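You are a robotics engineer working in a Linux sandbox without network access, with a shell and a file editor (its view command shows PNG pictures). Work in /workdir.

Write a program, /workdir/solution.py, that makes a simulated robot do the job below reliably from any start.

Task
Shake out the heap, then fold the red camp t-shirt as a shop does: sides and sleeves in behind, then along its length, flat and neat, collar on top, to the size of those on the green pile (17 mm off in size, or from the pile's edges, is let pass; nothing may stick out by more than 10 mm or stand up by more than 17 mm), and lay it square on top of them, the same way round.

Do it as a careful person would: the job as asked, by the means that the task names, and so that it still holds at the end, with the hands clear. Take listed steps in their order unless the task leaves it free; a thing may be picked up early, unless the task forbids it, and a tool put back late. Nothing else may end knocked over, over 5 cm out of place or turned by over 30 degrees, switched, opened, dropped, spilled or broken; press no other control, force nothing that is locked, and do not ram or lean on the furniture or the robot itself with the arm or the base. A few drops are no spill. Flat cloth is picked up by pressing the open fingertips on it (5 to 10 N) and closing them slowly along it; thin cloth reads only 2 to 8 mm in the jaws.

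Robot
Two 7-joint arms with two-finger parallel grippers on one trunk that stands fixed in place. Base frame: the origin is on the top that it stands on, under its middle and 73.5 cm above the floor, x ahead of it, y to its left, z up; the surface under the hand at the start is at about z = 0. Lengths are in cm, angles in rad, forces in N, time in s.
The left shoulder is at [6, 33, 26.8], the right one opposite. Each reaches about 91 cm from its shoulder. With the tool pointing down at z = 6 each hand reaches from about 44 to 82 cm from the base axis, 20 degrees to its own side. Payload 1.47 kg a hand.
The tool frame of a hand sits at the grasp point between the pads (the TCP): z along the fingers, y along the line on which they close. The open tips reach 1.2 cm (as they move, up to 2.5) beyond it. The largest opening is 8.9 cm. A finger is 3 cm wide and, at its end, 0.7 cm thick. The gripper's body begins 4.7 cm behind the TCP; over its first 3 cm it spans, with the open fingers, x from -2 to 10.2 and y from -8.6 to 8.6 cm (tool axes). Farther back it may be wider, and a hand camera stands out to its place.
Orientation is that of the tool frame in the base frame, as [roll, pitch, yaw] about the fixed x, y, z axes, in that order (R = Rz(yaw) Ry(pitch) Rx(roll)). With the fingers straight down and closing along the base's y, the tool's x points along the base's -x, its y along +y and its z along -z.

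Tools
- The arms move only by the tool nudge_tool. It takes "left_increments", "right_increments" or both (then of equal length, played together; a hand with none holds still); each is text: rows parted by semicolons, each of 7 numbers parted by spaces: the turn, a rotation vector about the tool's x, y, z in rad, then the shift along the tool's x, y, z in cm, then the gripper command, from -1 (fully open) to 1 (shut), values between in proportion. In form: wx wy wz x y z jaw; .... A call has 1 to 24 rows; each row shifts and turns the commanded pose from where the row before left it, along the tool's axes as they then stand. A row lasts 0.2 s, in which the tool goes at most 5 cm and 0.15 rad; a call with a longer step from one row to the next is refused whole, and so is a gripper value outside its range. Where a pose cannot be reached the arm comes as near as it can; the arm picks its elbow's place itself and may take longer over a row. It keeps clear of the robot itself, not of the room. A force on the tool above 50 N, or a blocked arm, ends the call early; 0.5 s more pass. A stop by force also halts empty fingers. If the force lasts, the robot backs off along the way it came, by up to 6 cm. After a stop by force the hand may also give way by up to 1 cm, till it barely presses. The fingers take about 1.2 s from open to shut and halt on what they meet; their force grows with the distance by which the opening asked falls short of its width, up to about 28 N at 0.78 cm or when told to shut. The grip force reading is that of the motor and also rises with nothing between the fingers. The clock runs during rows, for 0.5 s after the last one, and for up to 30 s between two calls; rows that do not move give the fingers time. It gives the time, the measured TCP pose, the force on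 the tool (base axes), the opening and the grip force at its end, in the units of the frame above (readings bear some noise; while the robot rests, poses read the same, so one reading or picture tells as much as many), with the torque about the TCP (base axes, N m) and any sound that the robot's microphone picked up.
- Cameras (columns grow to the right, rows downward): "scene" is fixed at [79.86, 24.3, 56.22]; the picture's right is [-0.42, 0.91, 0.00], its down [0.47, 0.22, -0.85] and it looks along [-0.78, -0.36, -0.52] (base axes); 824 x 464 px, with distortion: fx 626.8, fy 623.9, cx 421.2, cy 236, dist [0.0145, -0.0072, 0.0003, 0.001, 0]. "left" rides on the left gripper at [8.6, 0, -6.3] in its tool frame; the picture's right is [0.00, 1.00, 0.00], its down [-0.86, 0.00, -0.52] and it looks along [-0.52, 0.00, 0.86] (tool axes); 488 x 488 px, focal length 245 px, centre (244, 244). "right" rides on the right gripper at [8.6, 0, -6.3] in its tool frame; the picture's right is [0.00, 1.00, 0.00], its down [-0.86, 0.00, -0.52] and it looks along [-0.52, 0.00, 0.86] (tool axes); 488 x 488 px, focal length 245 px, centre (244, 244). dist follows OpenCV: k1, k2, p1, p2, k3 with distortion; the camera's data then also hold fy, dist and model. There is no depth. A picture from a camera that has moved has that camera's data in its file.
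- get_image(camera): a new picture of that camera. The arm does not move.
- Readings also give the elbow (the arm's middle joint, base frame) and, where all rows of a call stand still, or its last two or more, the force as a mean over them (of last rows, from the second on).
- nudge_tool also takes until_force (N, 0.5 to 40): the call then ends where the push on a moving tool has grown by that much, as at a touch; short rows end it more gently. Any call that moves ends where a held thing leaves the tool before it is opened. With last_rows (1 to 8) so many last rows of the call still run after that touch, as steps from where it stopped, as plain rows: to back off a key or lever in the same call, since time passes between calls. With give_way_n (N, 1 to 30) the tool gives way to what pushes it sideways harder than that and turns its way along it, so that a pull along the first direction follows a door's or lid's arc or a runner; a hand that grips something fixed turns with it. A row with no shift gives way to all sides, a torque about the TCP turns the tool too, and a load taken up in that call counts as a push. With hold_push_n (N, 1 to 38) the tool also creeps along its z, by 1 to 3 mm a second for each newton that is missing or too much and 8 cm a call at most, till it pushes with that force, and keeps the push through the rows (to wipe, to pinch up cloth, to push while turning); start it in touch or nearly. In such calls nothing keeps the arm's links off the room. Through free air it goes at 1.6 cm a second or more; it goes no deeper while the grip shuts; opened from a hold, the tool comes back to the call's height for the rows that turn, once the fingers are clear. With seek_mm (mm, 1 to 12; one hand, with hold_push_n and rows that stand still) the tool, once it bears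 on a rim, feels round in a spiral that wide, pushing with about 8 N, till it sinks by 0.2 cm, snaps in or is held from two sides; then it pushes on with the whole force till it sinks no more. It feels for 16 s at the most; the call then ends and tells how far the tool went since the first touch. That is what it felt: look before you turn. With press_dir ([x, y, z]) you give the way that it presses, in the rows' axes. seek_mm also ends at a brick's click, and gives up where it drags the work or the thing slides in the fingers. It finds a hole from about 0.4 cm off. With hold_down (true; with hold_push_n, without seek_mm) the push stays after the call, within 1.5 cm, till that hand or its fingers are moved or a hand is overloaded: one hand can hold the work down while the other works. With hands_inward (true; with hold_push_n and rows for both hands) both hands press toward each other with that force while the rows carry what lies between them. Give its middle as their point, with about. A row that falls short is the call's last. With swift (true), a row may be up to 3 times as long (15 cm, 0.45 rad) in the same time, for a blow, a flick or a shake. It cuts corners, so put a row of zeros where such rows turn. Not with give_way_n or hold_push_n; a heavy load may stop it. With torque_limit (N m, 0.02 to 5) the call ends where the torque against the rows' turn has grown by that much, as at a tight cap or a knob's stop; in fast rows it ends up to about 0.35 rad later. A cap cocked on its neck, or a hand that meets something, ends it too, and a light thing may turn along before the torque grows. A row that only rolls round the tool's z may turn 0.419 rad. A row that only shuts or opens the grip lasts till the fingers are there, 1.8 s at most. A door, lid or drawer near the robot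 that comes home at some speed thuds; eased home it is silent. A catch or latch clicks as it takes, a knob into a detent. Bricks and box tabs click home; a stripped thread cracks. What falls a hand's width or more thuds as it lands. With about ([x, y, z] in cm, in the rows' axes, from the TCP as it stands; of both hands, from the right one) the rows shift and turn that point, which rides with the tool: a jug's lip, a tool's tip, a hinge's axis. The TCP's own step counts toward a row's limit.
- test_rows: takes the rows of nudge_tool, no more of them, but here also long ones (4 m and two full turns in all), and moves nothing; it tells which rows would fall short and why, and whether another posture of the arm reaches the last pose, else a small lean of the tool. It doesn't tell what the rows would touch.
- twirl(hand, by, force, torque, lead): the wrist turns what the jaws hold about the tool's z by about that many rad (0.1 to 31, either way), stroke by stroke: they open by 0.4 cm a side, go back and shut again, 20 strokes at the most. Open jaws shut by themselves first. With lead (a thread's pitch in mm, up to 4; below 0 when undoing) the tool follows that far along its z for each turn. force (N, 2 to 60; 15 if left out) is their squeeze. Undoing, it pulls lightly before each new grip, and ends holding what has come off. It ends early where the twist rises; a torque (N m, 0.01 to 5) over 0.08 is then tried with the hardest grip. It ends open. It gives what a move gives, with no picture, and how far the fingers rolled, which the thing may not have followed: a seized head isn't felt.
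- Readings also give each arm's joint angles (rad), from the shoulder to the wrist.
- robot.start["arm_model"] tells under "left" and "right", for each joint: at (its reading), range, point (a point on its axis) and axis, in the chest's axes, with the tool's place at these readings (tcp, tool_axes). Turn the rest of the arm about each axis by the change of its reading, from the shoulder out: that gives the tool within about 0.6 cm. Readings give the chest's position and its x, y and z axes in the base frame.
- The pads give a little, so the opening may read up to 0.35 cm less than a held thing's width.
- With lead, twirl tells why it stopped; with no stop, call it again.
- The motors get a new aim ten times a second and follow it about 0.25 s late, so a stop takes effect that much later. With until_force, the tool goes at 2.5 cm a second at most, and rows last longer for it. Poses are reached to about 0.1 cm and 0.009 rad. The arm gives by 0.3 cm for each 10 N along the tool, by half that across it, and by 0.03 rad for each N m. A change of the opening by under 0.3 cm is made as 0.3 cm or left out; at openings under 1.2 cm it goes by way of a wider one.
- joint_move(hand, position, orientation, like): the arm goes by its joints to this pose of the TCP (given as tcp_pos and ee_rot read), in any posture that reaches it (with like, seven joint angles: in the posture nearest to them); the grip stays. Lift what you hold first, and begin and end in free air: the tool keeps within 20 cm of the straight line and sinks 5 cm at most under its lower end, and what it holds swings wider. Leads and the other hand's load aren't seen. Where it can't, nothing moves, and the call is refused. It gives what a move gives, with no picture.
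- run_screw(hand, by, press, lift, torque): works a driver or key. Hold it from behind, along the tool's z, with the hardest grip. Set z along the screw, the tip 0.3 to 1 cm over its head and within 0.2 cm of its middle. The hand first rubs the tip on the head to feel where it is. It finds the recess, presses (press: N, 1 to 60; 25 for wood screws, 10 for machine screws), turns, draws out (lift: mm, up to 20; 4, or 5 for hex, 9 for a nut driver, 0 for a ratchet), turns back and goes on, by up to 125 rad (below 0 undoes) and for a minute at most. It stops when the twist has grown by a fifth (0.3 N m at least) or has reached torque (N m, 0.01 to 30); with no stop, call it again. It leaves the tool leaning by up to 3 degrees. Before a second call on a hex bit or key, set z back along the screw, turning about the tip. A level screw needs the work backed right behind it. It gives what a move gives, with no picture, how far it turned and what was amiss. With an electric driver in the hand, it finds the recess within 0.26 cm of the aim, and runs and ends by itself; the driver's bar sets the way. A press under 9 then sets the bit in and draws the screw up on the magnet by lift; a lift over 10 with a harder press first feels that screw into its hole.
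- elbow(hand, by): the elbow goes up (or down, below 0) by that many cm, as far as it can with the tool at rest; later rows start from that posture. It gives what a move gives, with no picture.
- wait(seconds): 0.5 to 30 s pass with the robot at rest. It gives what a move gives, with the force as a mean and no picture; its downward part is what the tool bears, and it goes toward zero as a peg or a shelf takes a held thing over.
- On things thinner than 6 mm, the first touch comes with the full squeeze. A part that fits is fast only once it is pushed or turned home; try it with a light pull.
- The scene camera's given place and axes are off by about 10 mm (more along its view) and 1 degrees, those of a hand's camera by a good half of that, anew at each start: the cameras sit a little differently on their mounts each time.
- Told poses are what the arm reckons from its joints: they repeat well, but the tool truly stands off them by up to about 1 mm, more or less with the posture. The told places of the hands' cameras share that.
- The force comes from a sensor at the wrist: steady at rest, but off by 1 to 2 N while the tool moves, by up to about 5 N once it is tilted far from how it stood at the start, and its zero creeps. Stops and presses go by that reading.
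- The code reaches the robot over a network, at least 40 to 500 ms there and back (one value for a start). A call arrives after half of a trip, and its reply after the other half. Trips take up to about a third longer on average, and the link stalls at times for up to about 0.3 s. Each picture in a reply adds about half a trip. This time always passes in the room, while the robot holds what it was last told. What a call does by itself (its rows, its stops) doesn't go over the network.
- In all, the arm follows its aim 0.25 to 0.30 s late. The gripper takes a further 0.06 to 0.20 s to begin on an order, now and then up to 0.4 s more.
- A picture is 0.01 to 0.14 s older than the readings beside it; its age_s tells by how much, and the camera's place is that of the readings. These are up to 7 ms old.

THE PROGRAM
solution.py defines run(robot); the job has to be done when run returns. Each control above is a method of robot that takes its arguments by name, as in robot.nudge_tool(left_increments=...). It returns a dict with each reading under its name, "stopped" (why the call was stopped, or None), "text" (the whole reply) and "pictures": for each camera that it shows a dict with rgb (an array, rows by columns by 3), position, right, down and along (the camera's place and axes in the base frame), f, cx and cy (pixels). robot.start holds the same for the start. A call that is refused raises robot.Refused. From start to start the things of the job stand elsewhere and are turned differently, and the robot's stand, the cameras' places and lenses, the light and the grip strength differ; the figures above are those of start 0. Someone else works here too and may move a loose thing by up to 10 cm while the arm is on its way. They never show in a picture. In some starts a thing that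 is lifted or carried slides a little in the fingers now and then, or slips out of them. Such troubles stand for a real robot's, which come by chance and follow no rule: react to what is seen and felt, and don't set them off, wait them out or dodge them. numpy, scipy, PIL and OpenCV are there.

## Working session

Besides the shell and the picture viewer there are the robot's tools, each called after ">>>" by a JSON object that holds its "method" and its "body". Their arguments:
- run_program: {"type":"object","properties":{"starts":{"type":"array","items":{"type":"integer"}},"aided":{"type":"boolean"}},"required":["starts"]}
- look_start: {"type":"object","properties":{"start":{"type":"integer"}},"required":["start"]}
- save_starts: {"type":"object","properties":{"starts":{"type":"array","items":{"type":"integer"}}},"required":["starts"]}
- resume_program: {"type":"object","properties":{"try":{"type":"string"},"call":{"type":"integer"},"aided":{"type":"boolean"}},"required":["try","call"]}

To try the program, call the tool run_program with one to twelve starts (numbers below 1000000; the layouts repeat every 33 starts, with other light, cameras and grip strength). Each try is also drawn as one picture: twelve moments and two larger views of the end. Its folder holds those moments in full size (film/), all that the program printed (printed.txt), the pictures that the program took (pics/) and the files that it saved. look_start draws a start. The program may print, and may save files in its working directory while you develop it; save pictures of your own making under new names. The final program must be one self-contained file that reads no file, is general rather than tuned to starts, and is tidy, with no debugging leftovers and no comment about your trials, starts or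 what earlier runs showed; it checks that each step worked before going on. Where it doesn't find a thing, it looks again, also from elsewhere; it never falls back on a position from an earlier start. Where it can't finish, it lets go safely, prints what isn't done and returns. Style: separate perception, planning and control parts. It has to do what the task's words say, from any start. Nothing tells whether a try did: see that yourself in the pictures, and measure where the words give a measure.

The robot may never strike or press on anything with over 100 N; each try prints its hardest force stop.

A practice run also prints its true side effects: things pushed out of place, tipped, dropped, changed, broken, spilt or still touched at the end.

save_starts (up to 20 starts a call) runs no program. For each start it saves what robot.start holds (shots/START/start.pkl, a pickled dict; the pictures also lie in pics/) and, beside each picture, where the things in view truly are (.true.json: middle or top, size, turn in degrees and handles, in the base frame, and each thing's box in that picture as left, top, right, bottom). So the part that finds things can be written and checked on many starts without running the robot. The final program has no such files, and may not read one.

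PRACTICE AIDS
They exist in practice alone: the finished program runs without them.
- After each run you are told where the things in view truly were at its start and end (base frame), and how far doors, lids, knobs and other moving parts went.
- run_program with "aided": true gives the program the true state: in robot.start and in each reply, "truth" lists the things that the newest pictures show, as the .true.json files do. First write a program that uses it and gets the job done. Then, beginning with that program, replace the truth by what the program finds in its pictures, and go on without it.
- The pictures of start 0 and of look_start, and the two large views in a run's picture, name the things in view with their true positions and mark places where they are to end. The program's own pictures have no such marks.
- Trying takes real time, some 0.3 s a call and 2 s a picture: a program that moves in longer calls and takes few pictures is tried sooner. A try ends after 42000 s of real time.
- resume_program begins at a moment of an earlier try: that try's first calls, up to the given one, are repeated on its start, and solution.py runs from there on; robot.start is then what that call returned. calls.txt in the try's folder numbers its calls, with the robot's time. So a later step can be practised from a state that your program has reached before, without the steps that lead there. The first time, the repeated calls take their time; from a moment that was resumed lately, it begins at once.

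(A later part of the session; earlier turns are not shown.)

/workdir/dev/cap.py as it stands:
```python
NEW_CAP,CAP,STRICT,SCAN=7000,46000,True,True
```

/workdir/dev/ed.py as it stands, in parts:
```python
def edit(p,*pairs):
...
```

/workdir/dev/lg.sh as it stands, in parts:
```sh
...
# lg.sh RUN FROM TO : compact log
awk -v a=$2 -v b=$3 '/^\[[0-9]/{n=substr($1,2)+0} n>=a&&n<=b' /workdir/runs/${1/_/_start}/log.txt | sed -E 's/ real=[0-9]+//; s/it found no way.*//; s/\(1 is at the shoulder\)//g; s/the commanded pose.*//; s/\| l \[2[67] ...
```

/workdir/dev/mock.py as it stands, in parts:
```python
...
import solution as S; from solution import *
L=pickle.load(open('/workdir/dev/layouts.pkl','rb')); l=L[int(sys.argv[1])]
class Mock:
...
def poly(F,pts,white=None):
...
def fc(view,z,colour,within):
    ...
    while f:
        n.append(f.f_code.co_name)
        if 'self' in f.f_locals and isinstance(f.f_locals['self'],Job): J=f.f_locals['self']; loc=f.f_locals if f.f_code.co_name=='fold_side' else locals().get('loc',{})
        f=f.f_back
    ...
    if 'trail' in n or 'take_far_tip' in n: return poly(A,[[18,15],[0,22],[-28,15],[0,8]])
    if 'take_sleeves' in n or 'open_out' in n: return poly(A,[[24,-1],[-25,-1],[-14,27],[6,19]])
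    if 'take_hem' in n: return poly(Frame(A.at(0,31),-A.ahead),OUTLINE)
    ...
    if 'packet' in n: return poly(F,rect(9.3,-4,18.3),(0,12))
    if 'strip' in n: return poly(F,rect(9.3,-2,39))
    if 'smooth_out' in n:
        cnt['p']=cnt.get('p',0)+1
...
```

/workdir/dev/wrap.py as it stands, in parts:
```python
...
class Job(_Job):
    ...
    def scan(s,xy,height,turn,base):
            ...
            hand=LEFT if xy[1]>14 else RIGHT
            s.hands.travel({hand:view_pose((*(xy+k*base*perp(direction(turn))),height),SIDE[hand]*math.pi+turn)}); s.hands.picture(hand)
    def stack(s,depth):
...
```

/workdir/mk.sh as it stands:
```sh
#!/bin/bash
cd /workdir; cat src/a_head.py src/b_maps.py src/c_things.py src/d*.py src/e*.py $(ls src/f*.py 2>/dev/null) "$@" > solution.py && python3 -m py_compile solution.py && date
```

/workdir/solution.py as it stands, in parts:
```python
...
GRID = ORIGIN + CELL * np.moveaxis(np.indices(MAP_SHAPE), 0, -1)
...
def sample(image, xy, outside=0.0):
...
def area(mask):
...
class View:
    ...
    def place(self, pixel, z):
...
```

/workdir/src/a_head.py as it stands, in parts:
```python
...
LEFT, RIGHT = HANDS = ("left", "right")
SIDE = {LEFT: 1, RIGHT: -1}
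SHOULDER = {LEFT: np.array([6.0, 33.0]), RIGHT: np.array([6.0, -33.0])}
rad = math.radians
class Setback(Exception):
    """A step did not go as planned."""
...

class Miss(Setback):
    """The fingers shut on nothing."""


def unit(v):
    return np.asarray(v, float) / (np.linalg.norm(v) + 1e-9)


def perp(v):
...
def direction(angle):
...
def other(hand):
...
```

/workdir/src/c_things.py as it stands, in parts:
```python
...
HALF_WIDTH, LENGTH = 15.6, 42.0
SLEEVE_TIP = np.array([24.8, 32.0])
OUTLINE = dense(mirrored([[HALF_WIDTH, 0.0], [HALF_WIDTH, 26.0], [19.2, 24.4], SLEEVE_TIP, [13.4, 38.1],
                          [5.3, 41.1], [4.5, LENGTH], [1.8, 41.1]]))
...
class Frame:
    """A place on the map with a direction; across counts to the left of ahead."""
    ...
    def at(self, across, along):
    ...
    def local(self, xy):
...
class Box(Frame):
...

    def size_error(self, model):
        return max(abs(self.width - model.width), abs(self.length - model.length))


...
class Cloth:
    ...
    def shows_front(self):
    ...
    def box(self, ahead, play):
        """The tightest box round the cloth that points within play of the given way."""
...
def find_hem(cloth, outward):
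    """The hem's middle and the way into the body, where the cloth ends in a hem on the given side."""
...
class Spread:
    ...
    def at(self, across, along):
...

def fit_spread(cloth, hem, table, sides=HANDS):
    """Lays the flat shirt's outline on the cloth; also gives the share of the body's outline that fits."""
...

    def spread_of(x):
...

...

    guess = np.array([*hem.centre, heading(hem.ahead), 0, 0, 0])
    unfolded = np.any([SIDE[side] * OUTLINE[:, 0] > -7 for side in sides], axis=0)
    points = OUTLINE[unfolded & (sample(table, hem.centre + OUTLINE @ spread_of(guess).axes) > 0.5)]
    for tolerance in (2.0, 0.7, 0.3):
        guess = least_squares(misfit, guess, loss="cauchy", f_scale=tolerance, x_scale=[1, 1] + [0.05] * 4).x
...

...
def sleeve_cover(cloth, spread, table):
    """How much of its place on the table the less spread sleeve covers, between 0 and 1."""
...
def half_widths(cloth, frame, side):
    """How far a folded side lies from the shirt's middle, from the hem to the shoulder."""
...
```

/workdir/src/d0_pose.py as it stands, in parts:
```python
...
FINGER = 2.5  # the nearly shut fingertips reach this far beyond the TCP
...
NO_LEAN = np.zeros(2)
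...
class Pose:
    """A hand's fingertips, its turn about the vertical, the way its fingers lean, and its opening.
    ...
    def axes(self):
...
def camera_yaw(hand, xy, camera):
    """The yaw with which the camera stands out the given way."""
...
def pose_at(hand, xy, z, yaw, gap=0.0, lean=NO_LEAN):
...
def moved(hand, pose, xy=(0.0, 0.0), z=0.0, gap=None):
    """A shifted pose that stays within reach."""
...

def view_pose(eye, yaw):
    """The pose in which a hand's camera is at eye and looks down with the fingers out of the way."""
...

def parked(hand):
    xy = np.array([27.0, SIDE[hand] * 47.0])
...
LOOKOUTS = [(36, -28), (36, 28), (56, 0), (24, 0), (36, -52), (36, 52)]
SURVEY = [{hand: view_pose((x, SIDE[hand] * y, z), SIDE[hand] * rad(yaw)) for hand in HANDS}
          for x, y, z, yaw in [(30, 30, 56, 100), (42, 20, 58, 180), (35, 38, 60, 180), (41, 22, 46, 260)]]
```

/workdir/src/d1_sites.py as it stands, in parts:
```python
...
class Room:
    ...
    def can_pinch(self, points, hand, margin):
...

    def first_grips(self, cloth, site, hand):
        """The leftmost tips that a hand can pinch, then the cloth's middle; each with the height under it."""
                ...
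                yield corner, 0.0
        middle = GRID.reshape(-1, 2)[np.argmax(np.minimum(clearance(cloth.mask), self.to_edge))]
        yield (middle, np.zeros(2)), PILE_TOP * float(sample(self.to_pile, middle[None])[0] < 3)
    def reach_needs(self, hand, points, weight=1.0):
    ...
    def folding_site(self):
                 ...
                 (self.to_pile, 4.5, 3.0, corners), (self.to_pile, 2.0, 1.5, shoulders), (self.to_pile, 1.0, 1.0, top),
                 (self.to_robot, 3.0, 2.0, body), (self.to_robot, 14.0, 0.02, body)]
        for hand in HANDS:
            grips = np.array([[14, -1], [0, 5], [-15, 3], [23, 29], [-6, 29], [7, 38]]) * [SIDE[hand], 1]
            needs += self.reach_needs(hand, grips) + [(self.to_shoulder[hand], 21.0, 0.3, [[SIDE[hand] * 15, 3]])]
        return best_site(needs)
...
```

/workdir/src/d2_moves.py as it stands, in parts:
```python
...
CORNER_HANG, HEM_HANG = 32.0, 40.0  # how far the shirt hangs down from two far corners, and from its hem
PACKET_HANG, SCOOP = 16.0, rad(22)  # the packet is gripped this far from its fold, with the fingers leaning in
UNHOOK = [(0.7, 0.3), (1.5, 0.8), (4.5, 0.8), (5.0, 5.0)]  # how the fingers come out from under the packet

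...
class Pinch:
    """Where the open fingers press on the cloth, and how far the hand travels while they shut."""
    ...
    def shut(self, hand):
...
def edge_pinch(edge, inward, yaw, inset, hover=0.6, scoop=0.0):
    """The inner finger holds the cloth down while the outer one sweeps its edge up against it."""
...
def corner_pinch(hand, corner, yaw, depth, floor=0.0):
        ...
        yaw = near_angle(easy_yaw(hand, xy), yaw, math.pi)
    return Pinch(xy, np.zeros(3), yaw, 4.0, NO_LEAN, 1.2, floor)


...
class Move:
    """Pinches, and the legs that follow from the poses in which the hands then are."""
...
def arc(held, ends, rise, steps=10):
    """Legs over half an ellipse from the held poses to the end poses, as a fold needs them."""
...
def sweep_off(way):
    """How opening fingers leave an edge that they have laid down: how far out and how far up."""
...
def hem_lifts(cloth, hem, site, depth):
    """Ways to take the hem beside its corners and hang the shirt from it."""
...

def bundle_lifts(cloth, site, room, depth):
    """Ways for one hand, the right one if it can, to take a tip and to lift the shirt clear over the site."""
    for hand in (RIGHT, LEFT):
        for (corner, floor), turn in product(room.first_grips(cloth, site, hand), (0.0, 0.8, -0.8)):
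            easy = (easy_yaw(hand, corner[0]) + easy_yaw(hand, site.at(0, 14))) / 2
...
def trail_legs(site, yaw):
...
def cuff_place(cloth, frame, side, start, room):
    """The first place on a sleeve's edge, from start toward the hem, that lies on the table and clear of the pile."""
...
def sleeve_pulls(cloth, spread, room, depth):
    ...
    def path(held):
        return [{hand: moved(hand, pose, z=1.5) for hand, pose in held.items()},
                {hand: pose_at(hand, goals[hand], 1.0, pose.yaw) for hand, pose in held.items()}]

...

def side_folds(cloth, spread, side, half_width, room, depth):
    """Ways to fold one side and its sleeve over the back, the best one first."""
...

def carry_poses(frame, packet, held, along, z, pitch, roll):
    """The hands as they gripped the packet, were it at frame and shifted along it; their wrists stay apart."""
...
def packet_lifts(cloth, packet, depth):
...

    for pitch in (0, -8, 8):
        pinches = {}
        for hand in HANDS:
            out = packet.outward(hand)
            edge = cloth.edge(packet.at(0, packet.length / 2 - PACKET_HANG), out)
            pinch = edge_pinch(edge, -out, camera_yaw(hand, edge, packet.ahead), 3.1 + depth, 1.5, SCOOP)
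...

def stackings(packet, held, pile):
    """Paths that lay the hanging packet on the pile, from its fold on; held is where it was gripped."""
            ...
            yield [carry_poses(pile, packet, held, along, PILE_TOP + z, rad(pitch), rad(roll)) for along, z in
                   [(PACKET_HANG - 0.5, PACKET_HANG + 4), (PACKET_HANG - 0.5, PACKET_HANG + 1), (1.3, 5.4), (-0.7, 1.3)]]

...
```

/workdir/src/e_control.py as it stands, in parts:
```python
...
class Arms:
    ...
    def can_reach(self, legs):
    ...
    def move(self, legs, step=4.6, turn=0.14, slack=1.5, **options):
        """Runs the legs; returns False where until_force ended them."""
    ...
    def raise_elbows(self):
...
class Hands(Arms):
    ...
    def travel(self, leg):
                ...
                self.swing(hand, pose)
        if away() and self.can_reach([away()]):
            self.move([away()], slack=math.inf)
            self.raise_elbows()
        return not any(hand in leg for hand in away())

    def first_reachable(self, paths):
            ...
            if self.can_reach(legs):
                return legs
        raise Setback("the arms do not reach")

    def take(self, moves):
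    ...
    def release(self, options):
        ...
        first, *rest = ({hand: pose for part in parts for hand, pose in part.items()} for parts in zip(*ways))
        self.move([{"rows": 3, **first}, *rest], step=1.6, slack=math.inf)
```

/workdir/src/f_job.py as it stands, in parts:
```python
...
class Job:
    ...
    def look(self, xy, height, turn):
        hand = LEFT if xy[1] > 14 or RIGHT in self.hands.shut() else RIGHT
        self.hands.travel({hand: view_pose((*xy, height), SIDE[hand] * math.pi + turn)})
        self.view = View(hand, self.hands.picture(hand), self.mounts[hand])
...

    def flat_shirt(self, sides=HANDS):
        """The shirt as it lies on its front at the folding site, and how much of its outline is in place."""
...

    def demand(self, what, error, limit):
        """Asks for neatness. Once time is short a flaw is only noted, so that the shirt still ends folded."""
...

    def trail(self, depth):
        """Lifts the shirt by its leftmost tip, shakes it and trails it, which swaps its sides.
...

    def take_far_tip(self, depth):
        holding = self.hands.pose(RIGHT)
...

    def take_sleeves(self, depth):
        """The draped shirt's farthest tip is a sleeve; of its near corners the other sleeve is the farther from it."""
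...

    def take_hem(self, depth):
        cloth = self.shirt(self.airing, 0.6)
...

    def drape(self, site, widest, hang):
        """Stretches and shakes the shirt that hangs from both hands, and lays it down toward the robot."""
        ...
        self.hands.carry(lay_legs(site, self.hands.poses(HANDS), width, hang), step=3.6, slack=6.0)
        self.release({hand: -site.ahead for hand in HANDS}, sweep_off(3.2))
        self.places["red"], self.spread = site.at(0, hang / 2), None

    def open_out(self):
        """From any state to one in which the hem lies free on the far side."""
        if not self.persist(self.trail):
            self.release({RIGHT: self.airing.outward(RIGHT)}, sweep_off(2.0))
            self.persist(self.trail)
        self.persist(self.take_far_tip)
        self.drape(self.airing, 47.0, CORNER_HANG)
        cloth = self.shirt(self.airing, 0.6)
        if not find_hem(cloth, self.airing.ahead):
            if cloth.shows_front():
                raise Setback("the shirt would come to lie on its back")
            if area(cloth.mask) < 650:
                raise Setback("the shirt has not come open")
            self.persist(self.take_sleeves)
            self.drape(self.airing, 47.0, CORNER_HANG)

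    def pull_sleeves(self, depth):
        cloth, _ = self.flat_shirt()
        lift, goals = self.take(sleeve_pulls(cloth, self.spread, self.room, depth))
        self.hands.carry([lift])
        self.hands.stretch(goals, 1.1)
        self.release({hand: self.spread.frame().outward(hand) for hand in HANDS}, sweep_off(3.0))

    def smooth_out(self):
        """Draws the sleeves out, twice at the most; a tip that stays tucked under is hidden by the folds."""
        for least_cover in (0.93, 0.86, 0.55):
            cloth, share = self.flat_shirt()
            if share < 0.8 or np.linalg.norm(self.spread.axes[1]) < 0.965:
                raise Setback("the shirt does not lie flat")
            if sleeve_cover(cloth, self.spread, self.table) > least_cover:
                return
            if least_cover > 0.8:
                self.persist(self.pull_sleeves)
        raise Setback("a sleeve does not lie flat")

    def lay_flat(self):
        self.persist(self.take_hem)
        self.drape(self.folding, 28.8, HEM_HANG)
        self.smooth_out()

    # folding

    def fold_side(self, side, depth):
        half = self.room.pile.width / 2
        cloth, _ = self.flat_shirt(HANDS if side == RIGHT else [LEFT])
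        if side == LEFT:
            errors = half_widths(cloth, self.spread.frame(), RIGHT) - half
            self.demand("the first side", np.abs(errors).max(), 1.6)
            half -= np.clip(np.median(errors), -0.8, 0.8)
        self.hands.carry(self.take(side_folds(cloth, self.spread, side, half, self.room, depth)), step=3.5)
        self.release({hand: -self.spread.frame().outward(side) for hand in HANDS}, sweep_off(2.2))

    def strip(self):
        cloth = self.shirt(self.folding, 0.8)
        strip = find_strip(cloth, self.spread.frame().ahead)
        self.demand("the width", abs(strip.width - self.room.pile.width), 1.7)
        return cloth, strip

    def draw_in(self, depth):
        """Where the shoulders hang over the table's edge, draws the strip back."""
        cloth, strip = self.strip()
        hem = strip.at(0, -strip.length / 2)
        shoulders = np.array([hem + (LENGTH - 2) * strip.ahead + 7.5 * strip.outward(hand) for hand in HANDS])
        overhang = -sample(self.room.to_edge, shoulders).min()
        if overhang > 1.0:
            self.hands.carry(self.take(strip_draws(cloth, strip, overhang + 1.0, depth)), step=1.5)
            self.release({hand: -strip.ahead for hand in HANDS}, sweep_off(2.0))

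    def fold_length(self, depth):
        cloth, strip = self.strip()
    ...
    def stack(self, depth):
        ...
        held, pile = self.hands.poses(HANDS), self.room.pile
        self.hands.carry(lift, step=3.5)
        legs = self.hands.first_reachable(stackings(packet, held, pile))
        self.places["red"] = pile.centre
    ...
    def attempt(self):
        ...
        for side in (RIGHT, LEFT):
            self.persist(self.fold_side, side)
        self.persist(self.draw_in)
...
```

```bash
cd /workdir; cat > /tmp/e1.py <<'EOF'
import sys; sys.path.insert(0,'/workdir/dev')
from ed import edit
edit('src/a_head.py',
('''class Miss(Setback):
    """The fingers shut on nothing."""
''','''class Miss(Setback):
    """The fingers shut on nothing."""


class OutOfReach(Setback):
    """The arms find no way for a move."""
'''))
edit('src/c_things.py',
('def fit_spread(cloth, hem, table, sides=HANDS):','def fit_spread(cloth, hem, table):'),
('''    unfolded = np.any([SIDE[side] * OUTLINE[:, 0] > -7 for side in sides], axis=0)
    points = OUTLINE[unfolded & (sample(table, hem.centre + OUTLINE @ spread_of(guess).axes) > 0.5)]
''','''    points = OUTLINE[sample(table, hem.centre + OUTLINE @ spread_of(guess).axes) > 0.5]
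'''),
('''    def size_error(self, model):''','''    def end(self, which):
        """The middle of the end that lies ahead (1) or behind (-1)."""
        return self.at(0, which * self.length / 2)

    def size_error(self, model):'''))
edit('src/d0_pose.py',
(('def view_pose(','def parked'),'''def view_pose(hand, xy, height, yaw):
    """The pose in which a hand's camera looks down on a place, from beside its shoulder and past its fingers."""
    away = np.asarray(xy) - SHOULDER[hand]
    eye = np.array([*(SHOULDER[hand] + unit(away) * max(np.linalg.norm(away), 22.0)), height])
    pose = Pose(np.zeros(3), yaw, -direction(yaw) * rad(13.5), 4.0)
    return replace(pose, tip=eye - pose.axes() @ [8.6, 0.0, -6.3 - FINGER])


'''),
('view_pose((x, SIDE[hand] * y, z), SIDE[hand] * rad(yaw))','view_pose(hand, (x, SIDE[hand] * y), z, SIDE[hand] * rad(yaw))'))
edit('src/d1_sites.py',
(('    def first_grips(','        middle = GRID'),'''    def first_grips(self, cloth, way, hand):
        """The farthest tips in a way that a hand can pinch, then the cloth's middle; each with the height under it."""
        for margin in (0.0, 3.0, 7.0):
            corner = cloth.corner(lambda points: 0.5 * points @ way - 100 * ~self.can_pinch(points, hand, margin))
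            if self.can_pinch(corner[0][None], hand, margin)[0]:
                yield corner, 0.0
'''),
('''(self.to_robot, 3.0, 2.0, body), (self.to_robot, 14.0, 0.02, body)]''',
 '''(self.to_robot, 3.0, 2.0, body), (self.to_robot, 14.0, 0.02, body), (self.to_robot, 15.0, 0.2, [[0, 3]])]'''),
('''needs += self.reach_needs(hand, grips) + [(self.to_shoulder[hand], 21.0, 0.3, [[SIDE[hand] * 15, 3]])]''',
 '''cramped = np.array([[15, 3], [23, 28]]) * [SIDE[hand], 1]
            needs += self.reach_needs(hand, grips) + [(self.to_shoulder[hand], 21.0, 0.3, cramped)]'''))
edit('src/d2_moves.py',
('''UNHOOK = [''','''SHOULDER_LINE = LENGTH - 0.6  # how far the corners of a flat strip's collar end lie from its hem
UNHOOK = ['''),
('''    return Pinch(xy, np.zeros(3), yaw, 4.0, NO_LEAN, 1.2, floor)
''','''    return Pinch(xy, np.array([*0.6 * direction(yaw), 0.0]), yaw, 4.0, NO_LEAN, 1.2, floor)


def side_scoops(cloth, box, along, pitch, depth):
    """Pinches that reach under both sides of a folded shirt."""
    pinches = {}
    for hand in HANDS:
        edge = cloth.edge(box.at(0, along), box.outward(hand))
        pinch = edge_pinch(edge, -box.outward(hand), camera_yaw(hand, edge, box.ahead), 3.1 + depth, 1.5, SCOOP)
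        pinches[hand] = replace(pinch, lean=pinch.lean + box.ahead * pitch)
    return pinches
'''),
('def bundle_lifts(cloth, site, room, depth):','def bundle_lifts(cloth, way, site, room, depth):'),
('room.first_grips(cloth, site, hand)','room.first_grips(cloth, way, hand)'),
('''        return [{hand: moved(hand, pose, z=1.5) for hand, pose in held.items()},
                {hand: pose_at(hand, goals[hand], 1.0, pose.yaw) for hand, pose in held.items()}]''',
'''        return [{hand: moved(hand, pose, z=0.7) for hand, pose in held.items()},
                {hand: pose_at(hand, goals[hand], 0.7, pose.yaw) for hand, pose in held.items()}]'''),
(('def side_folds(','def carry_poses'),'''def hem_place(cloth, spread, side, room):
    """The place on a side's edge nearest to the hem from which the hand's way stays clear of the robot."""
    alongs = (3.0, 4.5, 6.0)
    ways = [[spread.at(SIDE[side] * across, along) for across in (HALF_WIDTH, 9, 3)] for along in alongs]
    along = alongs[np.argmax(np.minimum(sample(room.to_robot, ways).min(1), 14.0))]
    return cloth.edge(spread.at(SIDE[side] * HALF_WIDTH, along), spread.frame().outward(side))


def side_folds(cloth, spread, side, parts, half_width, room, depth):
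    """Ways to fold the named parts of one side over the back, the best one first."""
    frame = spread.frame()
    out, line = frame.outward(side), frame.at(SIDE[side] * half_width, 0)
    cuff = cuff_place(cloth, frame, side, spread.at(SIDE[side] * SLEEVE_TIP[0], SLEEVE_TIP[1] - 0.7), room)
    # edge, inset, and at the end: height, slack and lean
    plans = {"sleeve": (cuff, 2.2, 1.9, 1.0, rad(15)), "hem": (hem_place(cloth, spread, side, room), 1.8, 1.6, 1.6, rad(30))}
    for tilt, hands in product((1.0, 0.5, 0.0), ((side, other(side)), (other(side), side))):
        shares = {hand: plans[part] for hand, part in zip(hands, parts)}

        def path(held, shares=shares, tilt=tilt):
            ends = {hand: Pose(np.array([*(held[hand].xy + out * (2 * (line - held[hand].xy) @ out + slack)), z]),
                               held[hand].yaw, out * lean * tilt, 0.0)
                    for hand, (_, _, z, slack, lean) in shares.items()}
            return arc(held, ends, 0.7)

        yield Move({hand: edge_pinch(edge, -out, camera_yaw(hand, edge, frame.ahead), inset + depth)
                    for hand, (edge, inset, *_) in shares.items()}, path)


def overhang(strip, room):
    """How far the strip's shoulders reach beyond the table's edge."""
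    shoulders = [strip.end(-1) + SHOULDER_LINE * strip.ahead + 7.5 * strip.outward(hand) for hand in HANDS]
    return -sample(room.to_edge, shoulders).min()


def draws_ahead(strip, room):
    """How far to draw the strip ahead so that its packet lies on the table and clear of the shoulders, best first."""
    def cramp(draw):
        sides = np.array([strip.end(-1) + draw * strip.ahead + 9.5 * strip.outward(hand) for hand in HANDS])
        near = 30.0 - min(np.linalg.norm(side - SHOULDER[hand]) for hand, side in zip(HANDS, sides))
        over = 1.0 - sample(room.to_edge, sides + 18 * strip.ahead).min()
        return max(near, 0) + 3 * max(over, 0) + 3 * max(24 - sides[:, 0].mean(), 0) + 0.2 * draw

    return sorted([0, *range(3, 26, 2)], key=cramp)[:6]


def strip_pleats(cloth, strip, room, depth):
    """Ways to draw the strip to where it is best folded and then to take its shoulders back onto the table."""
    back = overhang(strip, room) + 2.5
    along = SHOULDER_LINE - max(back + 1.0, 8.0) - strip.length / 2
    for draw, pitch in product(draws_ahead(strip, room), (0, -8, 8)):
        def path(held, draw=draw):
            return [carry_poses(strip, strip, held, ahead, z, 0, 0) for ahead, z in
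                    [(0, 1.0), (draw, 1.0), (draw - 3, 3.5), (-back + 2, 3.5), (-back, 1.5)]]

        yield Move(side_scoops(cloth, strip, along, rad(pitch), depth), path)


def length_folds(cloth, strip, room, depth):
    """Ways to fold the collar end over the hem so that the packet is as long as the pile; a pleat is drawn out first."""
    ahead, hem = strip.ahead, Frame(strip.end(-1), strip.ahead)
    edges = {hand: cloth.edge(cloth.edge(strip.end(1) - 5 * ahead, strip.outward(hand)) - 1.8 * strip.outward(hand), ahead, 0.5)
             for hand in HANDS}
    pleat = SHOULDER_LINE - np.mean([hem.local(edge)[1] for edge in edges.values()])
    crease = LENGTH - 1.5 - room.pile.length
    draws = sorted(draws_ahead(strip, room), key=lambda draw: draw * (pleat > 2))
    for cameras, draw, tilt in product(((LEFT, RIGHT), (RIGHT, RIGHT), (LEFT, LEFT)), draws, (20, 10)):
        # a camera between the hands needs their wrists farther apart
        leans = {hand: -strip.outward(hand) * rad(9) * (cameras[0] == cameras[1]) for hand in HANDS}

        def path(held, draw=draw, tilt=tilt, leans=leans):
            starts = {hand: moved(hand, pose, ahead * (draw + pleat), 1.0 if draw else 0.0) for hand, pose in held.items()}
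            ends = {}
            for hand, pose in held.items():
                across, along = hem.local(pose.xy)
                end = hem.at(across, draw + 2 * crease - along - pleat)
                ends[hand] = Pose(np.array([*end, 1.6]), pose.yaw, leans[hand] + ahead * rad(tilt), 0.0)
            legs = arc(starts, ends, 0.85, 14)
            return [starts] + legs if draw else legs[min(max(round(pleat / 2), 0), 3):]

        yield Move({hand: replace(edge_pinch(edge, -ahead, camera_yaw(hand, edge, strip.outward(camera)), 3.0 + depth, 1.2),
                                  lean=leans[hand]) for (hand, edge), camera in zip(edges.items(), cameras)}, path)


'''),
(('''    for pitch in (0, -8, 8):
        pinches = {}''','def stackings'),'''    for pitch in (0, -8, 8):
        yield Move(side_scoops(cloth, packet, packet.length / 2 - PACKET_HANG, rad(pitch), depth), path)


'''),
('''[(PACKET_HANG - 0.5, PACKET_HANG + 4), (PACKET_HANG - 0.5, PACKET_HANG + 1), (1.3, 5.4), (-0.7, 1.3)]]''',
 '''[(PACKET_HANG, PACKET_HANG + 4), (PACKET_HANG, PACKET_HANG + 1), (1.9, 5.4), (-0.1, 1.3)]]'''))
edit('src/e_control.py',
('''        if away() and self.can_reach([away()]):
            self.move([away()], slack=math.inf)
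            self.raise_elbows()
''',''),
('''                return legs
        raise Setback("the arms do not reach")''','''                return legs
        raise OutOfReach("the arms do not reach")'''),
('''        else:
            raise Setback("the arms do not reach")''','''        else:
            raise OutOfReach("the arms do not reach")'''),
('''        self.move([{"rows": 3, **first}, *rest], step=1.6, slack=math.inf)''',
'''        with suppress(Setback):  # a way that ends early is made up for when the hands rise
            self.move([{"rows": 3, **first}, *rest], step=1.6, slack=math.inf)'''))
edit('src/f_job.py',
('view_pose((*xy, height), SIDE[hand] * math.pi + turn)','view_pose(hand, xy, height, SIDE[hand] * math.pi + turn)'),
(('    def flat_shirt(','    def demand'),'''    def flat_shirt(self):
        """The shirt as it lies on its front at the folding site, and how much of its outline is in place."""
        cloth = self.shirt(self.folding, 0.5)
        hem = self.spread.frame() if self.spread else find_hem(cloth, -self.folding.ahead)
        if cloth.shows_front():
            raise Setback("the shirt lies on its back")
        if not hem:
            raise Setback("the hem does not lie straight")
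        self.spread, share = fit_spread(cloth, hem, self.table)
        return cloth, share

'''),
(('    def trail(','    def take_far_tip'),'''    def trail(self, way, depth):
        """Lifts the shirt by its farthest tip in a way, shakes it and trails it, so that the opposite tip lies free."""
        cloth = self.shirt(self.airing, 1.0)
        self.hands.carry(self.take(bundle_lifts(cloth, way, self.airing, self.room, depth)))
        self.places["red"] = self.airing.at(-4, 15)
        if LEFT in self.hands.shut():
            raise Setback("the shirt had to be fetched with the left hand")
        self.hands.shake(12.0)
        self.hands.carry(trail_legs(self.airing, self.hands.pose(RIGHT).yaw), slack=10.0)

'''),
('''    def take_sleeves(self, depth):''','''    def take_diagonal(self, way):
        self.persist(self.trail, way)
        self.persist(self.take_far_tip)

    def take_sleeves(self, depth):'''),
(('    def take_hem(','    def drape'),'''    def take_hem(self, outward, depth):
        cloth = self.shirt(self.airing, 0.6)
        hem = find_hem(cloth, outward)
        if not hem:
            raise Setback("the hem does not lie free")
        self.hands.carry(self.take(hem_lifts(cloth, hem, self.folding, depth)))

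'''),
('sweep_off(3.2))','sweep_off(3.2 if site is self.folding else 2.0))'),
(('    def open_out(','    def pull_sleeves'),'''    def open_out(self):
        """From any state to one in which the shirt lies on its back with the hem free on the far side.

        Which side comes to lie on top depends on the tip that the right hand holds, so another tip turns the shirt over.
        """
        ahead = self.airing.ahead
        near_left = unit(self.airing.outward(LEFT) - 0.5 * ahead)
        self.persist(self.trail, near_left)
        self.release({RIGHT: self.airing.outward(RIGHT)}, sweep_off(2.0))
        self.take_diagonal(near_left)
        for _ in range(7):
            self.drape(self.airing, 47.0, CORNER_HANG)
            cloth = self.shirt(self.airing, 0.6)
            if find_hem(cloth, ahead):
                if cloth.shows_front():
                    return
                self.take_diagonal(near_left)
            elif cloth.shows_front() and area(cloth.mask) > 650:
                self.take_diagonal(ahead)
            else:
                self.persist(self.take_sleeves)
        raise Setback("the shirt does not come open")

'''),
('self.hands.stretch(goals, 1.1)','self.hands.stretch(goals, 1.4)'),
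(('    def smooth_out(','    def strip(self)'),'''    def smooth_out(self):
        """Draws the sleeves out and tells whether the shirt is fit to be folded; the folds hide a turned-over cuff."""
        for least_cover in (0.85, 0.5, 0.4):
            cloth, share = self.flat_shirt()
            if share < 0.8 or np.linalg.norm(self.spread.axes[1]) < 0.965:
                return False
            cover = sleeve_cover(cloth, self.spread, self.table)
            if cover > least_cover or cover < 0.25 or least_cover < 0.5:
                return cover > least_cover
            self.persist(self.pull_sleeves)

    def lay_flat(self):
        for outward in (self.airing.ahead, -self.folding.ahead, -self.folding.ahead):
            self.persist(self.take_hem, outward)
            self.drape(self.folding, 28.8, HEM_HANG)
            if self.smooth_out():
                return
        raise Setback("the shirt does not lie flat")

    # folding

    def fold_parts(self, side, parts, depth):
        cloth, half = self.shirt(self.folding, 0.5), self.room.pile.width / 2
        if side == LEFT:
            errors = half_widths(cloth, self.spread.frame(), RIGHT) - half
            self.demand("the first side", max(errors.max(), -0.6 * errors.min()), 1.5)
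            half -= np.clip(np.median(errors), -0.8, 0.8)
        self.hands.carry(self.take(side_folds(cloth, self.spread, side, parts, half, self.room, depth)), step=3.5)
        self.release({hand: -self.spread.frame().outward(side) for hand in self.hands.shut()}, sweep_off(2.2))

    def fold_side(self, side):
        """Folds a side in with both hands, or part by part where there is room for one hand only."""
        try:
            self.persist(self.fold_parts, side, ("sleeve", "hem"))
        except OutOfReach:
            for part in ("hem", "sleeve"):
                self.persist(self.fold_parts, side, (part,))

'''),
(('    def draw_in(','    def fold_length'),'''    def draw_in(self, depth):
        """Where the shoulders hang over the table's edge, takes them back onto it."""
        cloth, strip = self.strip()
        if overhang(strip, self.room) > 1.5:
            self.hands.carry(self.take(strip_pleats(cloth, strip, self.room, depth)), step=2.5)
            self.release({hand: strip.outward(hand) for hand in HANDS}, UNHOOK)

'''),
('            self.persist(self.fold_side, side)','            self.fold_side(side)'),
('''        self.hands.carry(lift, step=3.5)
        legs = self.hands.first_reachable(stackings(packet, held, pile))''','''        self.hands.carry(lift, step=3.5)
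        legs = self.hands.first_reachable(stackings(packet, held, replace(pile, centre=pile.at(0.25, 0))))'''))
edit('dev/wrap.py',
("view_pose((*(xy+k*base*perp(direction(turn))),height),SIDE[hand]*math.pi+turn)","view_pose(hand,xy+k*base*perp(direction(turn)),height,SIDE[hand]*math.pi+turn)"))
edit('dev/mock.py',
("f.f_code.co_name=='fold_side'","f.f_code.co_name=='fold_parts'"),
("    if 'take_sleeves' in n or 'open_out' in n: return","    if 'open_out' in n and 'take_sleeves' not in n:\n        cnt['o']=cnt.get('o',0)+1\n        if cnt['o']>2: return poly(Frame(A.at(0,31),-A.ahead),OUTLINE,(0,20))\n    if 'take_sleeves' in n or 'open_out' in n: return"),
("    if 'strip' in n: return poly(F,rect(9.3,-2,39))","    if 'strip' in n:\n        c=poly(F,rect(9.3,-2,40)); return replace(c,mask=c.mask&J.table)"))
EOF
python3 /tmp/e1.py && ./mk.sh dev/spy.py dev/wrap.py dev/cap.py && python3 -m pyflakes solution.py 2>&1 | head; mkdir -p /tmp/m; cd /tmp/m; for n in 8 31 4 25 14 18 12 30; do echo "== $n"; python3 /workdir/dev/mock.py $n; grep '##' log.txt | tr '\n' ';' | cut -c1-600; echo; done
```

```text
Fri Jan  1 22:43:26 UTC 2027
python3.13: No module named pyflakes
== 8
## laid out: 1.00 sleeves 0.84, length 1.004;## laid out: 1.00 sleeves 1.00, length 1.004;## the first side: 0.2 cm off;## the width: 1.0 cm off;## the width: 1.0 cm off;## an edge: 0.0 cm off;## the size: 1.3 cm off;## an edge: 0.1 cm off;## the size: 0.9 cm off;## the place: 0.9 cm off;## The red shirt lies folded on the green pile.;

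== 31
## laid out: 1.00 sleeves 0.83, length 1.002;## laid out: 1.00 sleeves 1.00, length 1.002;## the first side: 0.2 cm off;## the width: 0.4 cm off;## the width: 0.4 cm off;## an edge: 0.1 cm off;## the size: 1.4 cm off;## an edge: 0.1 cm off;## the size: 1.1 cm off;## the place: 1.0 cm off;## The red shirt lies folded on the green pile.;

== 4
## laid out: 1.00 sleeves 0.83, length 0.999;## laid out: 1.00 sleeves 1.00, length 1.002;## the first side: 0.2 cm off;## the width: 0.4 cm off;## the width: 0.4 cm off;## an edge: 0.1 cm off;## the size: 1.3 cm off;## an edge: 0.1 cm off;## the size: 1.1 cm off;## the place: 1.0 cm off;## The red shirt lies folded on the green pile.;

== 25
## laid out: 1.00 sleeves 0.83, length 1.001;## laid out: 1.00 sleeves 1.00, length 1.003;## the first side: 0.0 cm off;## the width: 0.2 cm off;## the width: 0.2 cm off;## an edge: 0.0 cm off;## the size: 1.2 cm off;## an edge: 0.1 cm off;## the size: 0.7 cm off;## the place: 0.8 cm off;## The red shirt lies folded on the green pile.;

== 14
## laid out: 1.00 sleeves 0.84, length 1.004;## laid out: 1.00 sleeves 1.00, length 1.004;## the first side: 0.2 cm off;## the width: 0.8 cm off;## the width: 0.8 cm off;## an edge: 0.0 cm off;## the size: 1.3 cm off;## an edge: 0.1 cm off;## the size: 1.1 cm off;## the place: 1.0 cm off;## The red shirt lies folded on the green pile.;

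== 18
## laid out: 1.00 sleeves 0.86, length 1.001;## the first side: 0.2 cm off;## the width: 0.9 cm off;## the width: 0.9 cm off;## an edge: 0.0 cm off;## the size: 1.4 cm off;## an edge: 0.1 cm off;## the size: 1.1 cm off;## the place: 1.1 cm off;## The red shirt lies folded on the green pile.;

== 12
## laid out: 1.00 sleeves 0.83, length 1.000;## laid out: 1.00 sleeves 1.00, length 1.001;## the first side: 0.2 cm off;## the width: 0.3 cm off;## the width: 0.3 cm off;## an edge: 0.1 cm off;## the size: 1.0 cm off;## an edge: 0.1 cm off;## the size: 0.9 cm off;## the place: 1.0 cm off;## The red shirt lies folded on the green pile.;

== 30
## laid out: 1.00 sleeves 0.83, length 1.004;## laid out: 1.00 sleeves 1.00, length 1.004;## the first side: 0.2 cm off;## the width: 0.2 cm off;## the width: 0.2 cm off;## an edge: 0.1 cm off;## the size: 1.2 cm off;## an edge: 0.1 cm off;## the size: 1.1 cm off;## the place: 1.0 cm off;## The red shirt lies folded on the green pile.;
```

```bash
cd /tmp/m; for n in 18 31; do python3 /workdir/dev/mock.py $n -v > /dev/null; grep -E 'draw_in|fold_length|stack/carry|fold_parts/carry' -B1 log.txt | grep -E 'carry|take/take' | sed -E 's/ real=[0-9]+//; s/F\[[^]]*\]//g; s/ e[0-9]+//g' | cut -c1-170; done; cd /workdir; python3 dev/sites.py 12 4 18 25 31 21 30 20 2 14 15 17
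```

```text
[115] take/take t=233.00000000000006 | l [np.float64(21.9),np.float64(-21.9),np.float64(3.1)]  g0.3 j0.0,1.3 | r [np.float64(47.2),np.float64(-30.1),np.float64(3.1)]  g0.
[116] fold_parts/carry t=236.10000000000005 | l [np.float64(21.9),np.float64(-13.5),np.float64(3.8)]  g0.3 j0.0,1.2 | r [np.float64(47.2),np.float64(-5.4),np.float64(4.3)
[128] take/take t=256.90000000000003 | l [np.float64(47.2),np.float64(14.2),np.float64(3.1)]  g0.3 j0.0,0.4 | r [np.float64(18.9),np.float64(6.0),np.float64(3.1)]  g0.3 j
[129] fold_parts/carry t=260.00000000000006 | l [np.float64(47.2),np.float64(-10.0),np.float64(4.3)]  g0.3 j0.0,0.8 | r [np.float64(18.9),np.float64(-1.8),np.float64(3.8)
[141] take/take t=281.00000000000006 | l [np.float64(44.6),np.float64(-0.6),np.float64(3.3)]  g0.3 j0.0,0.7 | r [np.float64(44.6),np.float64(-15.4),np.float64(3.3)]  g0.3
[142] draw_in/carry t=284.1000000000001 | l [np.float64(32.9),np.float64(-0.6),np.float64(3.8)]  g0.3 j0.0,0.9 | r [np.float64(32.9),np.float64(-15.4),np.float64(3.8)]  g
[154] take/take t=306.30000000000007 | l [np.float64(45.3),np.float64(-0.4),np.float64(3.7)]  g0.3 j0.0,2.3 | r [np.float64(45.1),np.float64(-15.6),np.float64(3.7)]  g0.3
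[155] fold_length/carry t=309.4000000000001 | l [np.float64(44.5),np.float64(-0.4),np.float64(22.2)]  g0.3 j0.0,2.3 | r [np.float64(44.5),np.float64(-15.6),np.float64(22.
[156] fold_length/carry t=313.5000000000001 | l [np.float64(17.8),np.float64(-0.4),np.float64(3.9)]  g0.3 j0.0,2.8 | r [np.float64(18.3),np.float64(-15.3),np.float64(4.0)
[171] take/take t=340.9000000000001 | l [np.float64(20.3),np.float64(-0.6),np.float64(3.3)]  g0.3 j0.0,1.2 | r [np.float64(20.7),np.float64(-14.9),np.float64(3.4)]  g0.3 
[172] stack/carry t=344.0000000000001 | l [np.float64(33.3),np.float64(-0.6),np.float64(28.3)]  g0.3 j0.0,0.9 | r [np.float64(33.3),np.float64(-15.4),np.float64(28.3)]  g
[174] stack/carry t=346.9000000000001 | l [np.float64(37.8),np.float64(36.2),np.float64(24.4)]  g0.3 j0.0,0.2 | r [np.float64(41.5),np.float64(22.0),np.float64(24.4)]  g0
[175] stack/carry t=350.4000000000001 | l [np.float64(22.5),np.float64(32.0),np.float64(8.7)]  g0.3 j0.0,0.3 | r [np.float64(26.3),np.float64(17.8),np.float64(8.7)]  g0.3
[127] take/take t=248.60000000000005 | l [np.float64(12.1),np.float64(-13.7),np.float64(3.1)]  g0.3 j0.0,0.7 | r [np.float64(25.8),np.float64(-38.2),np.float64(3.1)]  g0.
[128] fold_parts/carry t=251.70000000000005 | l [np.float64(17.9),np.float64(-7.7),np.float64(3.8)]  g0.3 j0.0,0.5 | r [np.float64(42.8),np.float64(-20.5),np.float64(4.3)
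[140] take/take t=272.50000000000006 | l [np.float64(51.0),np.float64(-5.6),np.float64(3.1)]  g0.3 j0.0,-0.1 | r [np.float64(30.4),np.float64(7.4),np.float64(3.1)]  g0.3 
[141] fold_parts/carry t=275.6000000000001 | l [np.float64(38.5),np.float64(-18.5),np.float64(4.3)]  g0.3 j0.0,0.2 | r [np.float64(24.8),np.float64(1.7),np.float64(3.8)] 
[153] take/take t=295.6000000000001 | l [np.float64(47.8),np.float64(-18.5),np.float64(3.3)]  g0.3 j0.0,0.1 | r [np.float64(37.6),np.float64(-29.1),np.float64(3.3)]  g0.3
[154] draw_in/carry t=298.7000000000001 | l [np.float64(43.3),np.float64(-14.2),np.float64(3.8)]  g0.3 j0.0,0.2 | r [np.float64(33.4),np.float64(-24.7),np.float64(3.9)]  
[166] take/take t=319.9000000000001 | l [np.float64(49.3),np.float64(-19.1),np.float64(3.7)]  g0.3 j0.0,1.7 | r [np.float64(38.1),np.float64(-30.4),np.float64(3.7)]  g0.3
[167] fold_length/carry t=323.0000000000001 | l [np.float64(44.5),np.float64(-14.5),np.float64(22.0)]  g0.3 j0.0,1.7 | r [np.float64(33.8),np.float64(-26.2),np.float64(21
[168] fold_length/carry t=326.9000000000001 | l [np.float64(25.6),np.float64(3.7),np.float64(3.9)]  g0.3 j0.0,1.8 | r [np.float64(14.8),np.float64(-7.9),np.float64(3.9)] 
[182] take/take t=351.50000000000006 | l [np.float64(26.7),np.float64(1.7),np.float64(3.3)]  g0.3 j0.0,0.2 | r [np.float64(16.8),np.float64(-8.4),np.float64(3.4)]  g0.3 j
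[183] stack/carry t=354.6000000000001 | l [np.float64(36.1),np.float64(-7.3),np.float64(28.3)]  g0.3 j0.0,0.2 | r [np.float64(25.9),np.float64(-18.0),np.float64(28.3)]  g
[185] stack/carry t=357.50000000000006 | l [np.float64(69.9),np.float64(12.6),np.float64(24.4)]  g0.3 j0.0,-0.1 | r [np.float64(64.2),np.float64(-1.0),np.float64(24.4)]  
[186] stack/carry t=361.40000000000003 | l [np.float64(55.3),np.float64(18.8),np.float64(8.7)]  g0.3 j0.0,-0.1 | r [np.float64(49.6),np.float64(5.2),np.float64(8.7)]  g0.
12 [ 15. -32.] 0 [ 21. -24.] 4 0.5
4 [13.  6.] -28 [23.  9.] -40 0.5
18 [ 14. -29.] 0 [18. -7.] 0 0.5
25 [ 15. -29.] 0 [ 22. -11.] 0 0.5
31 [14. -7.] 24 [20. -2.] -44 0.5
21 [ 16. -28.] 0 [18. -2.] -8 0.5
30 [ 17. -27.] 0 [16.  0.] -16 0.5
20 [ 17. -27.] 0 [17. -2.] -4 0.5
2 [ 17. -21.] 8 [16. -1.] 0 0.5
14 [ 23. -23.] 0 [ 27. -12.] 0 0.5
15 [ 29. -33.] 8 [ 26. -22.] 12 0.5
17 [ 27. -12.] 0 [ 26. -13.] 0 0.5
```

```bash
cd /workdir; ls; ls src dev; wc -l src/* solution.py; cat mk.sh; cat dev/cap.py
```

```text
__pycache__
dev
mk.sh
old
pics
runs
shots
solution.py
src
start0
dev:
base.py
cap.py
cost.py
db.py
e1.py
e2.py
e3.py
e4.py
e5.py
ed.py
ev.sh
f1.py
f2.py
feas.py
fit.py
fl.py
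g1.py
geo.py
gl.py
gr.py
h0.py
h1.py
held.py
hm.py
hw.py
j1.py
lay.py
layouts.pkl
lg.sh
lib.py
m.png
m2.png
mkl.py
mkres.py
mock.py
mont.py
perc.py
r1.py
reg.py
res.py
s1.py
s2.py
sh.py
show.py
side.py
sites.py
sl.py
spy.py
survey.pkl
sv.py
t1.py
t2.py
tab.py
tf.py
tp.py
tq.py
vis.py
wrap.py

src:
a_head.py
b_maps.py
c_things.py
d0_pose.py
d1_sites.py
d2_moves.py
e_control.py
f_job.py
    76 src/a_head.py
   218 src/b_maps.py
   209 src/c_things.py
   109 src/d0_pose.py
    78 src/d1_sites.py
   349 src/d2_moves.py
   199 src/e_control.py
   336 src/f_job.py
  1652 solution.py
  3226 total
#!/bin/bash
cd /workdir; cat src/a_head.py src/b_maps.py src/c_things.py src/d*.py src/e*.py $(ls src/f*.py 2>/dev/null) "$@" > solution.py && python3 -m py_compile solution.py && date
NEW_CAP,CAP,STRICT,SCAN=7000,46000,True,True
```

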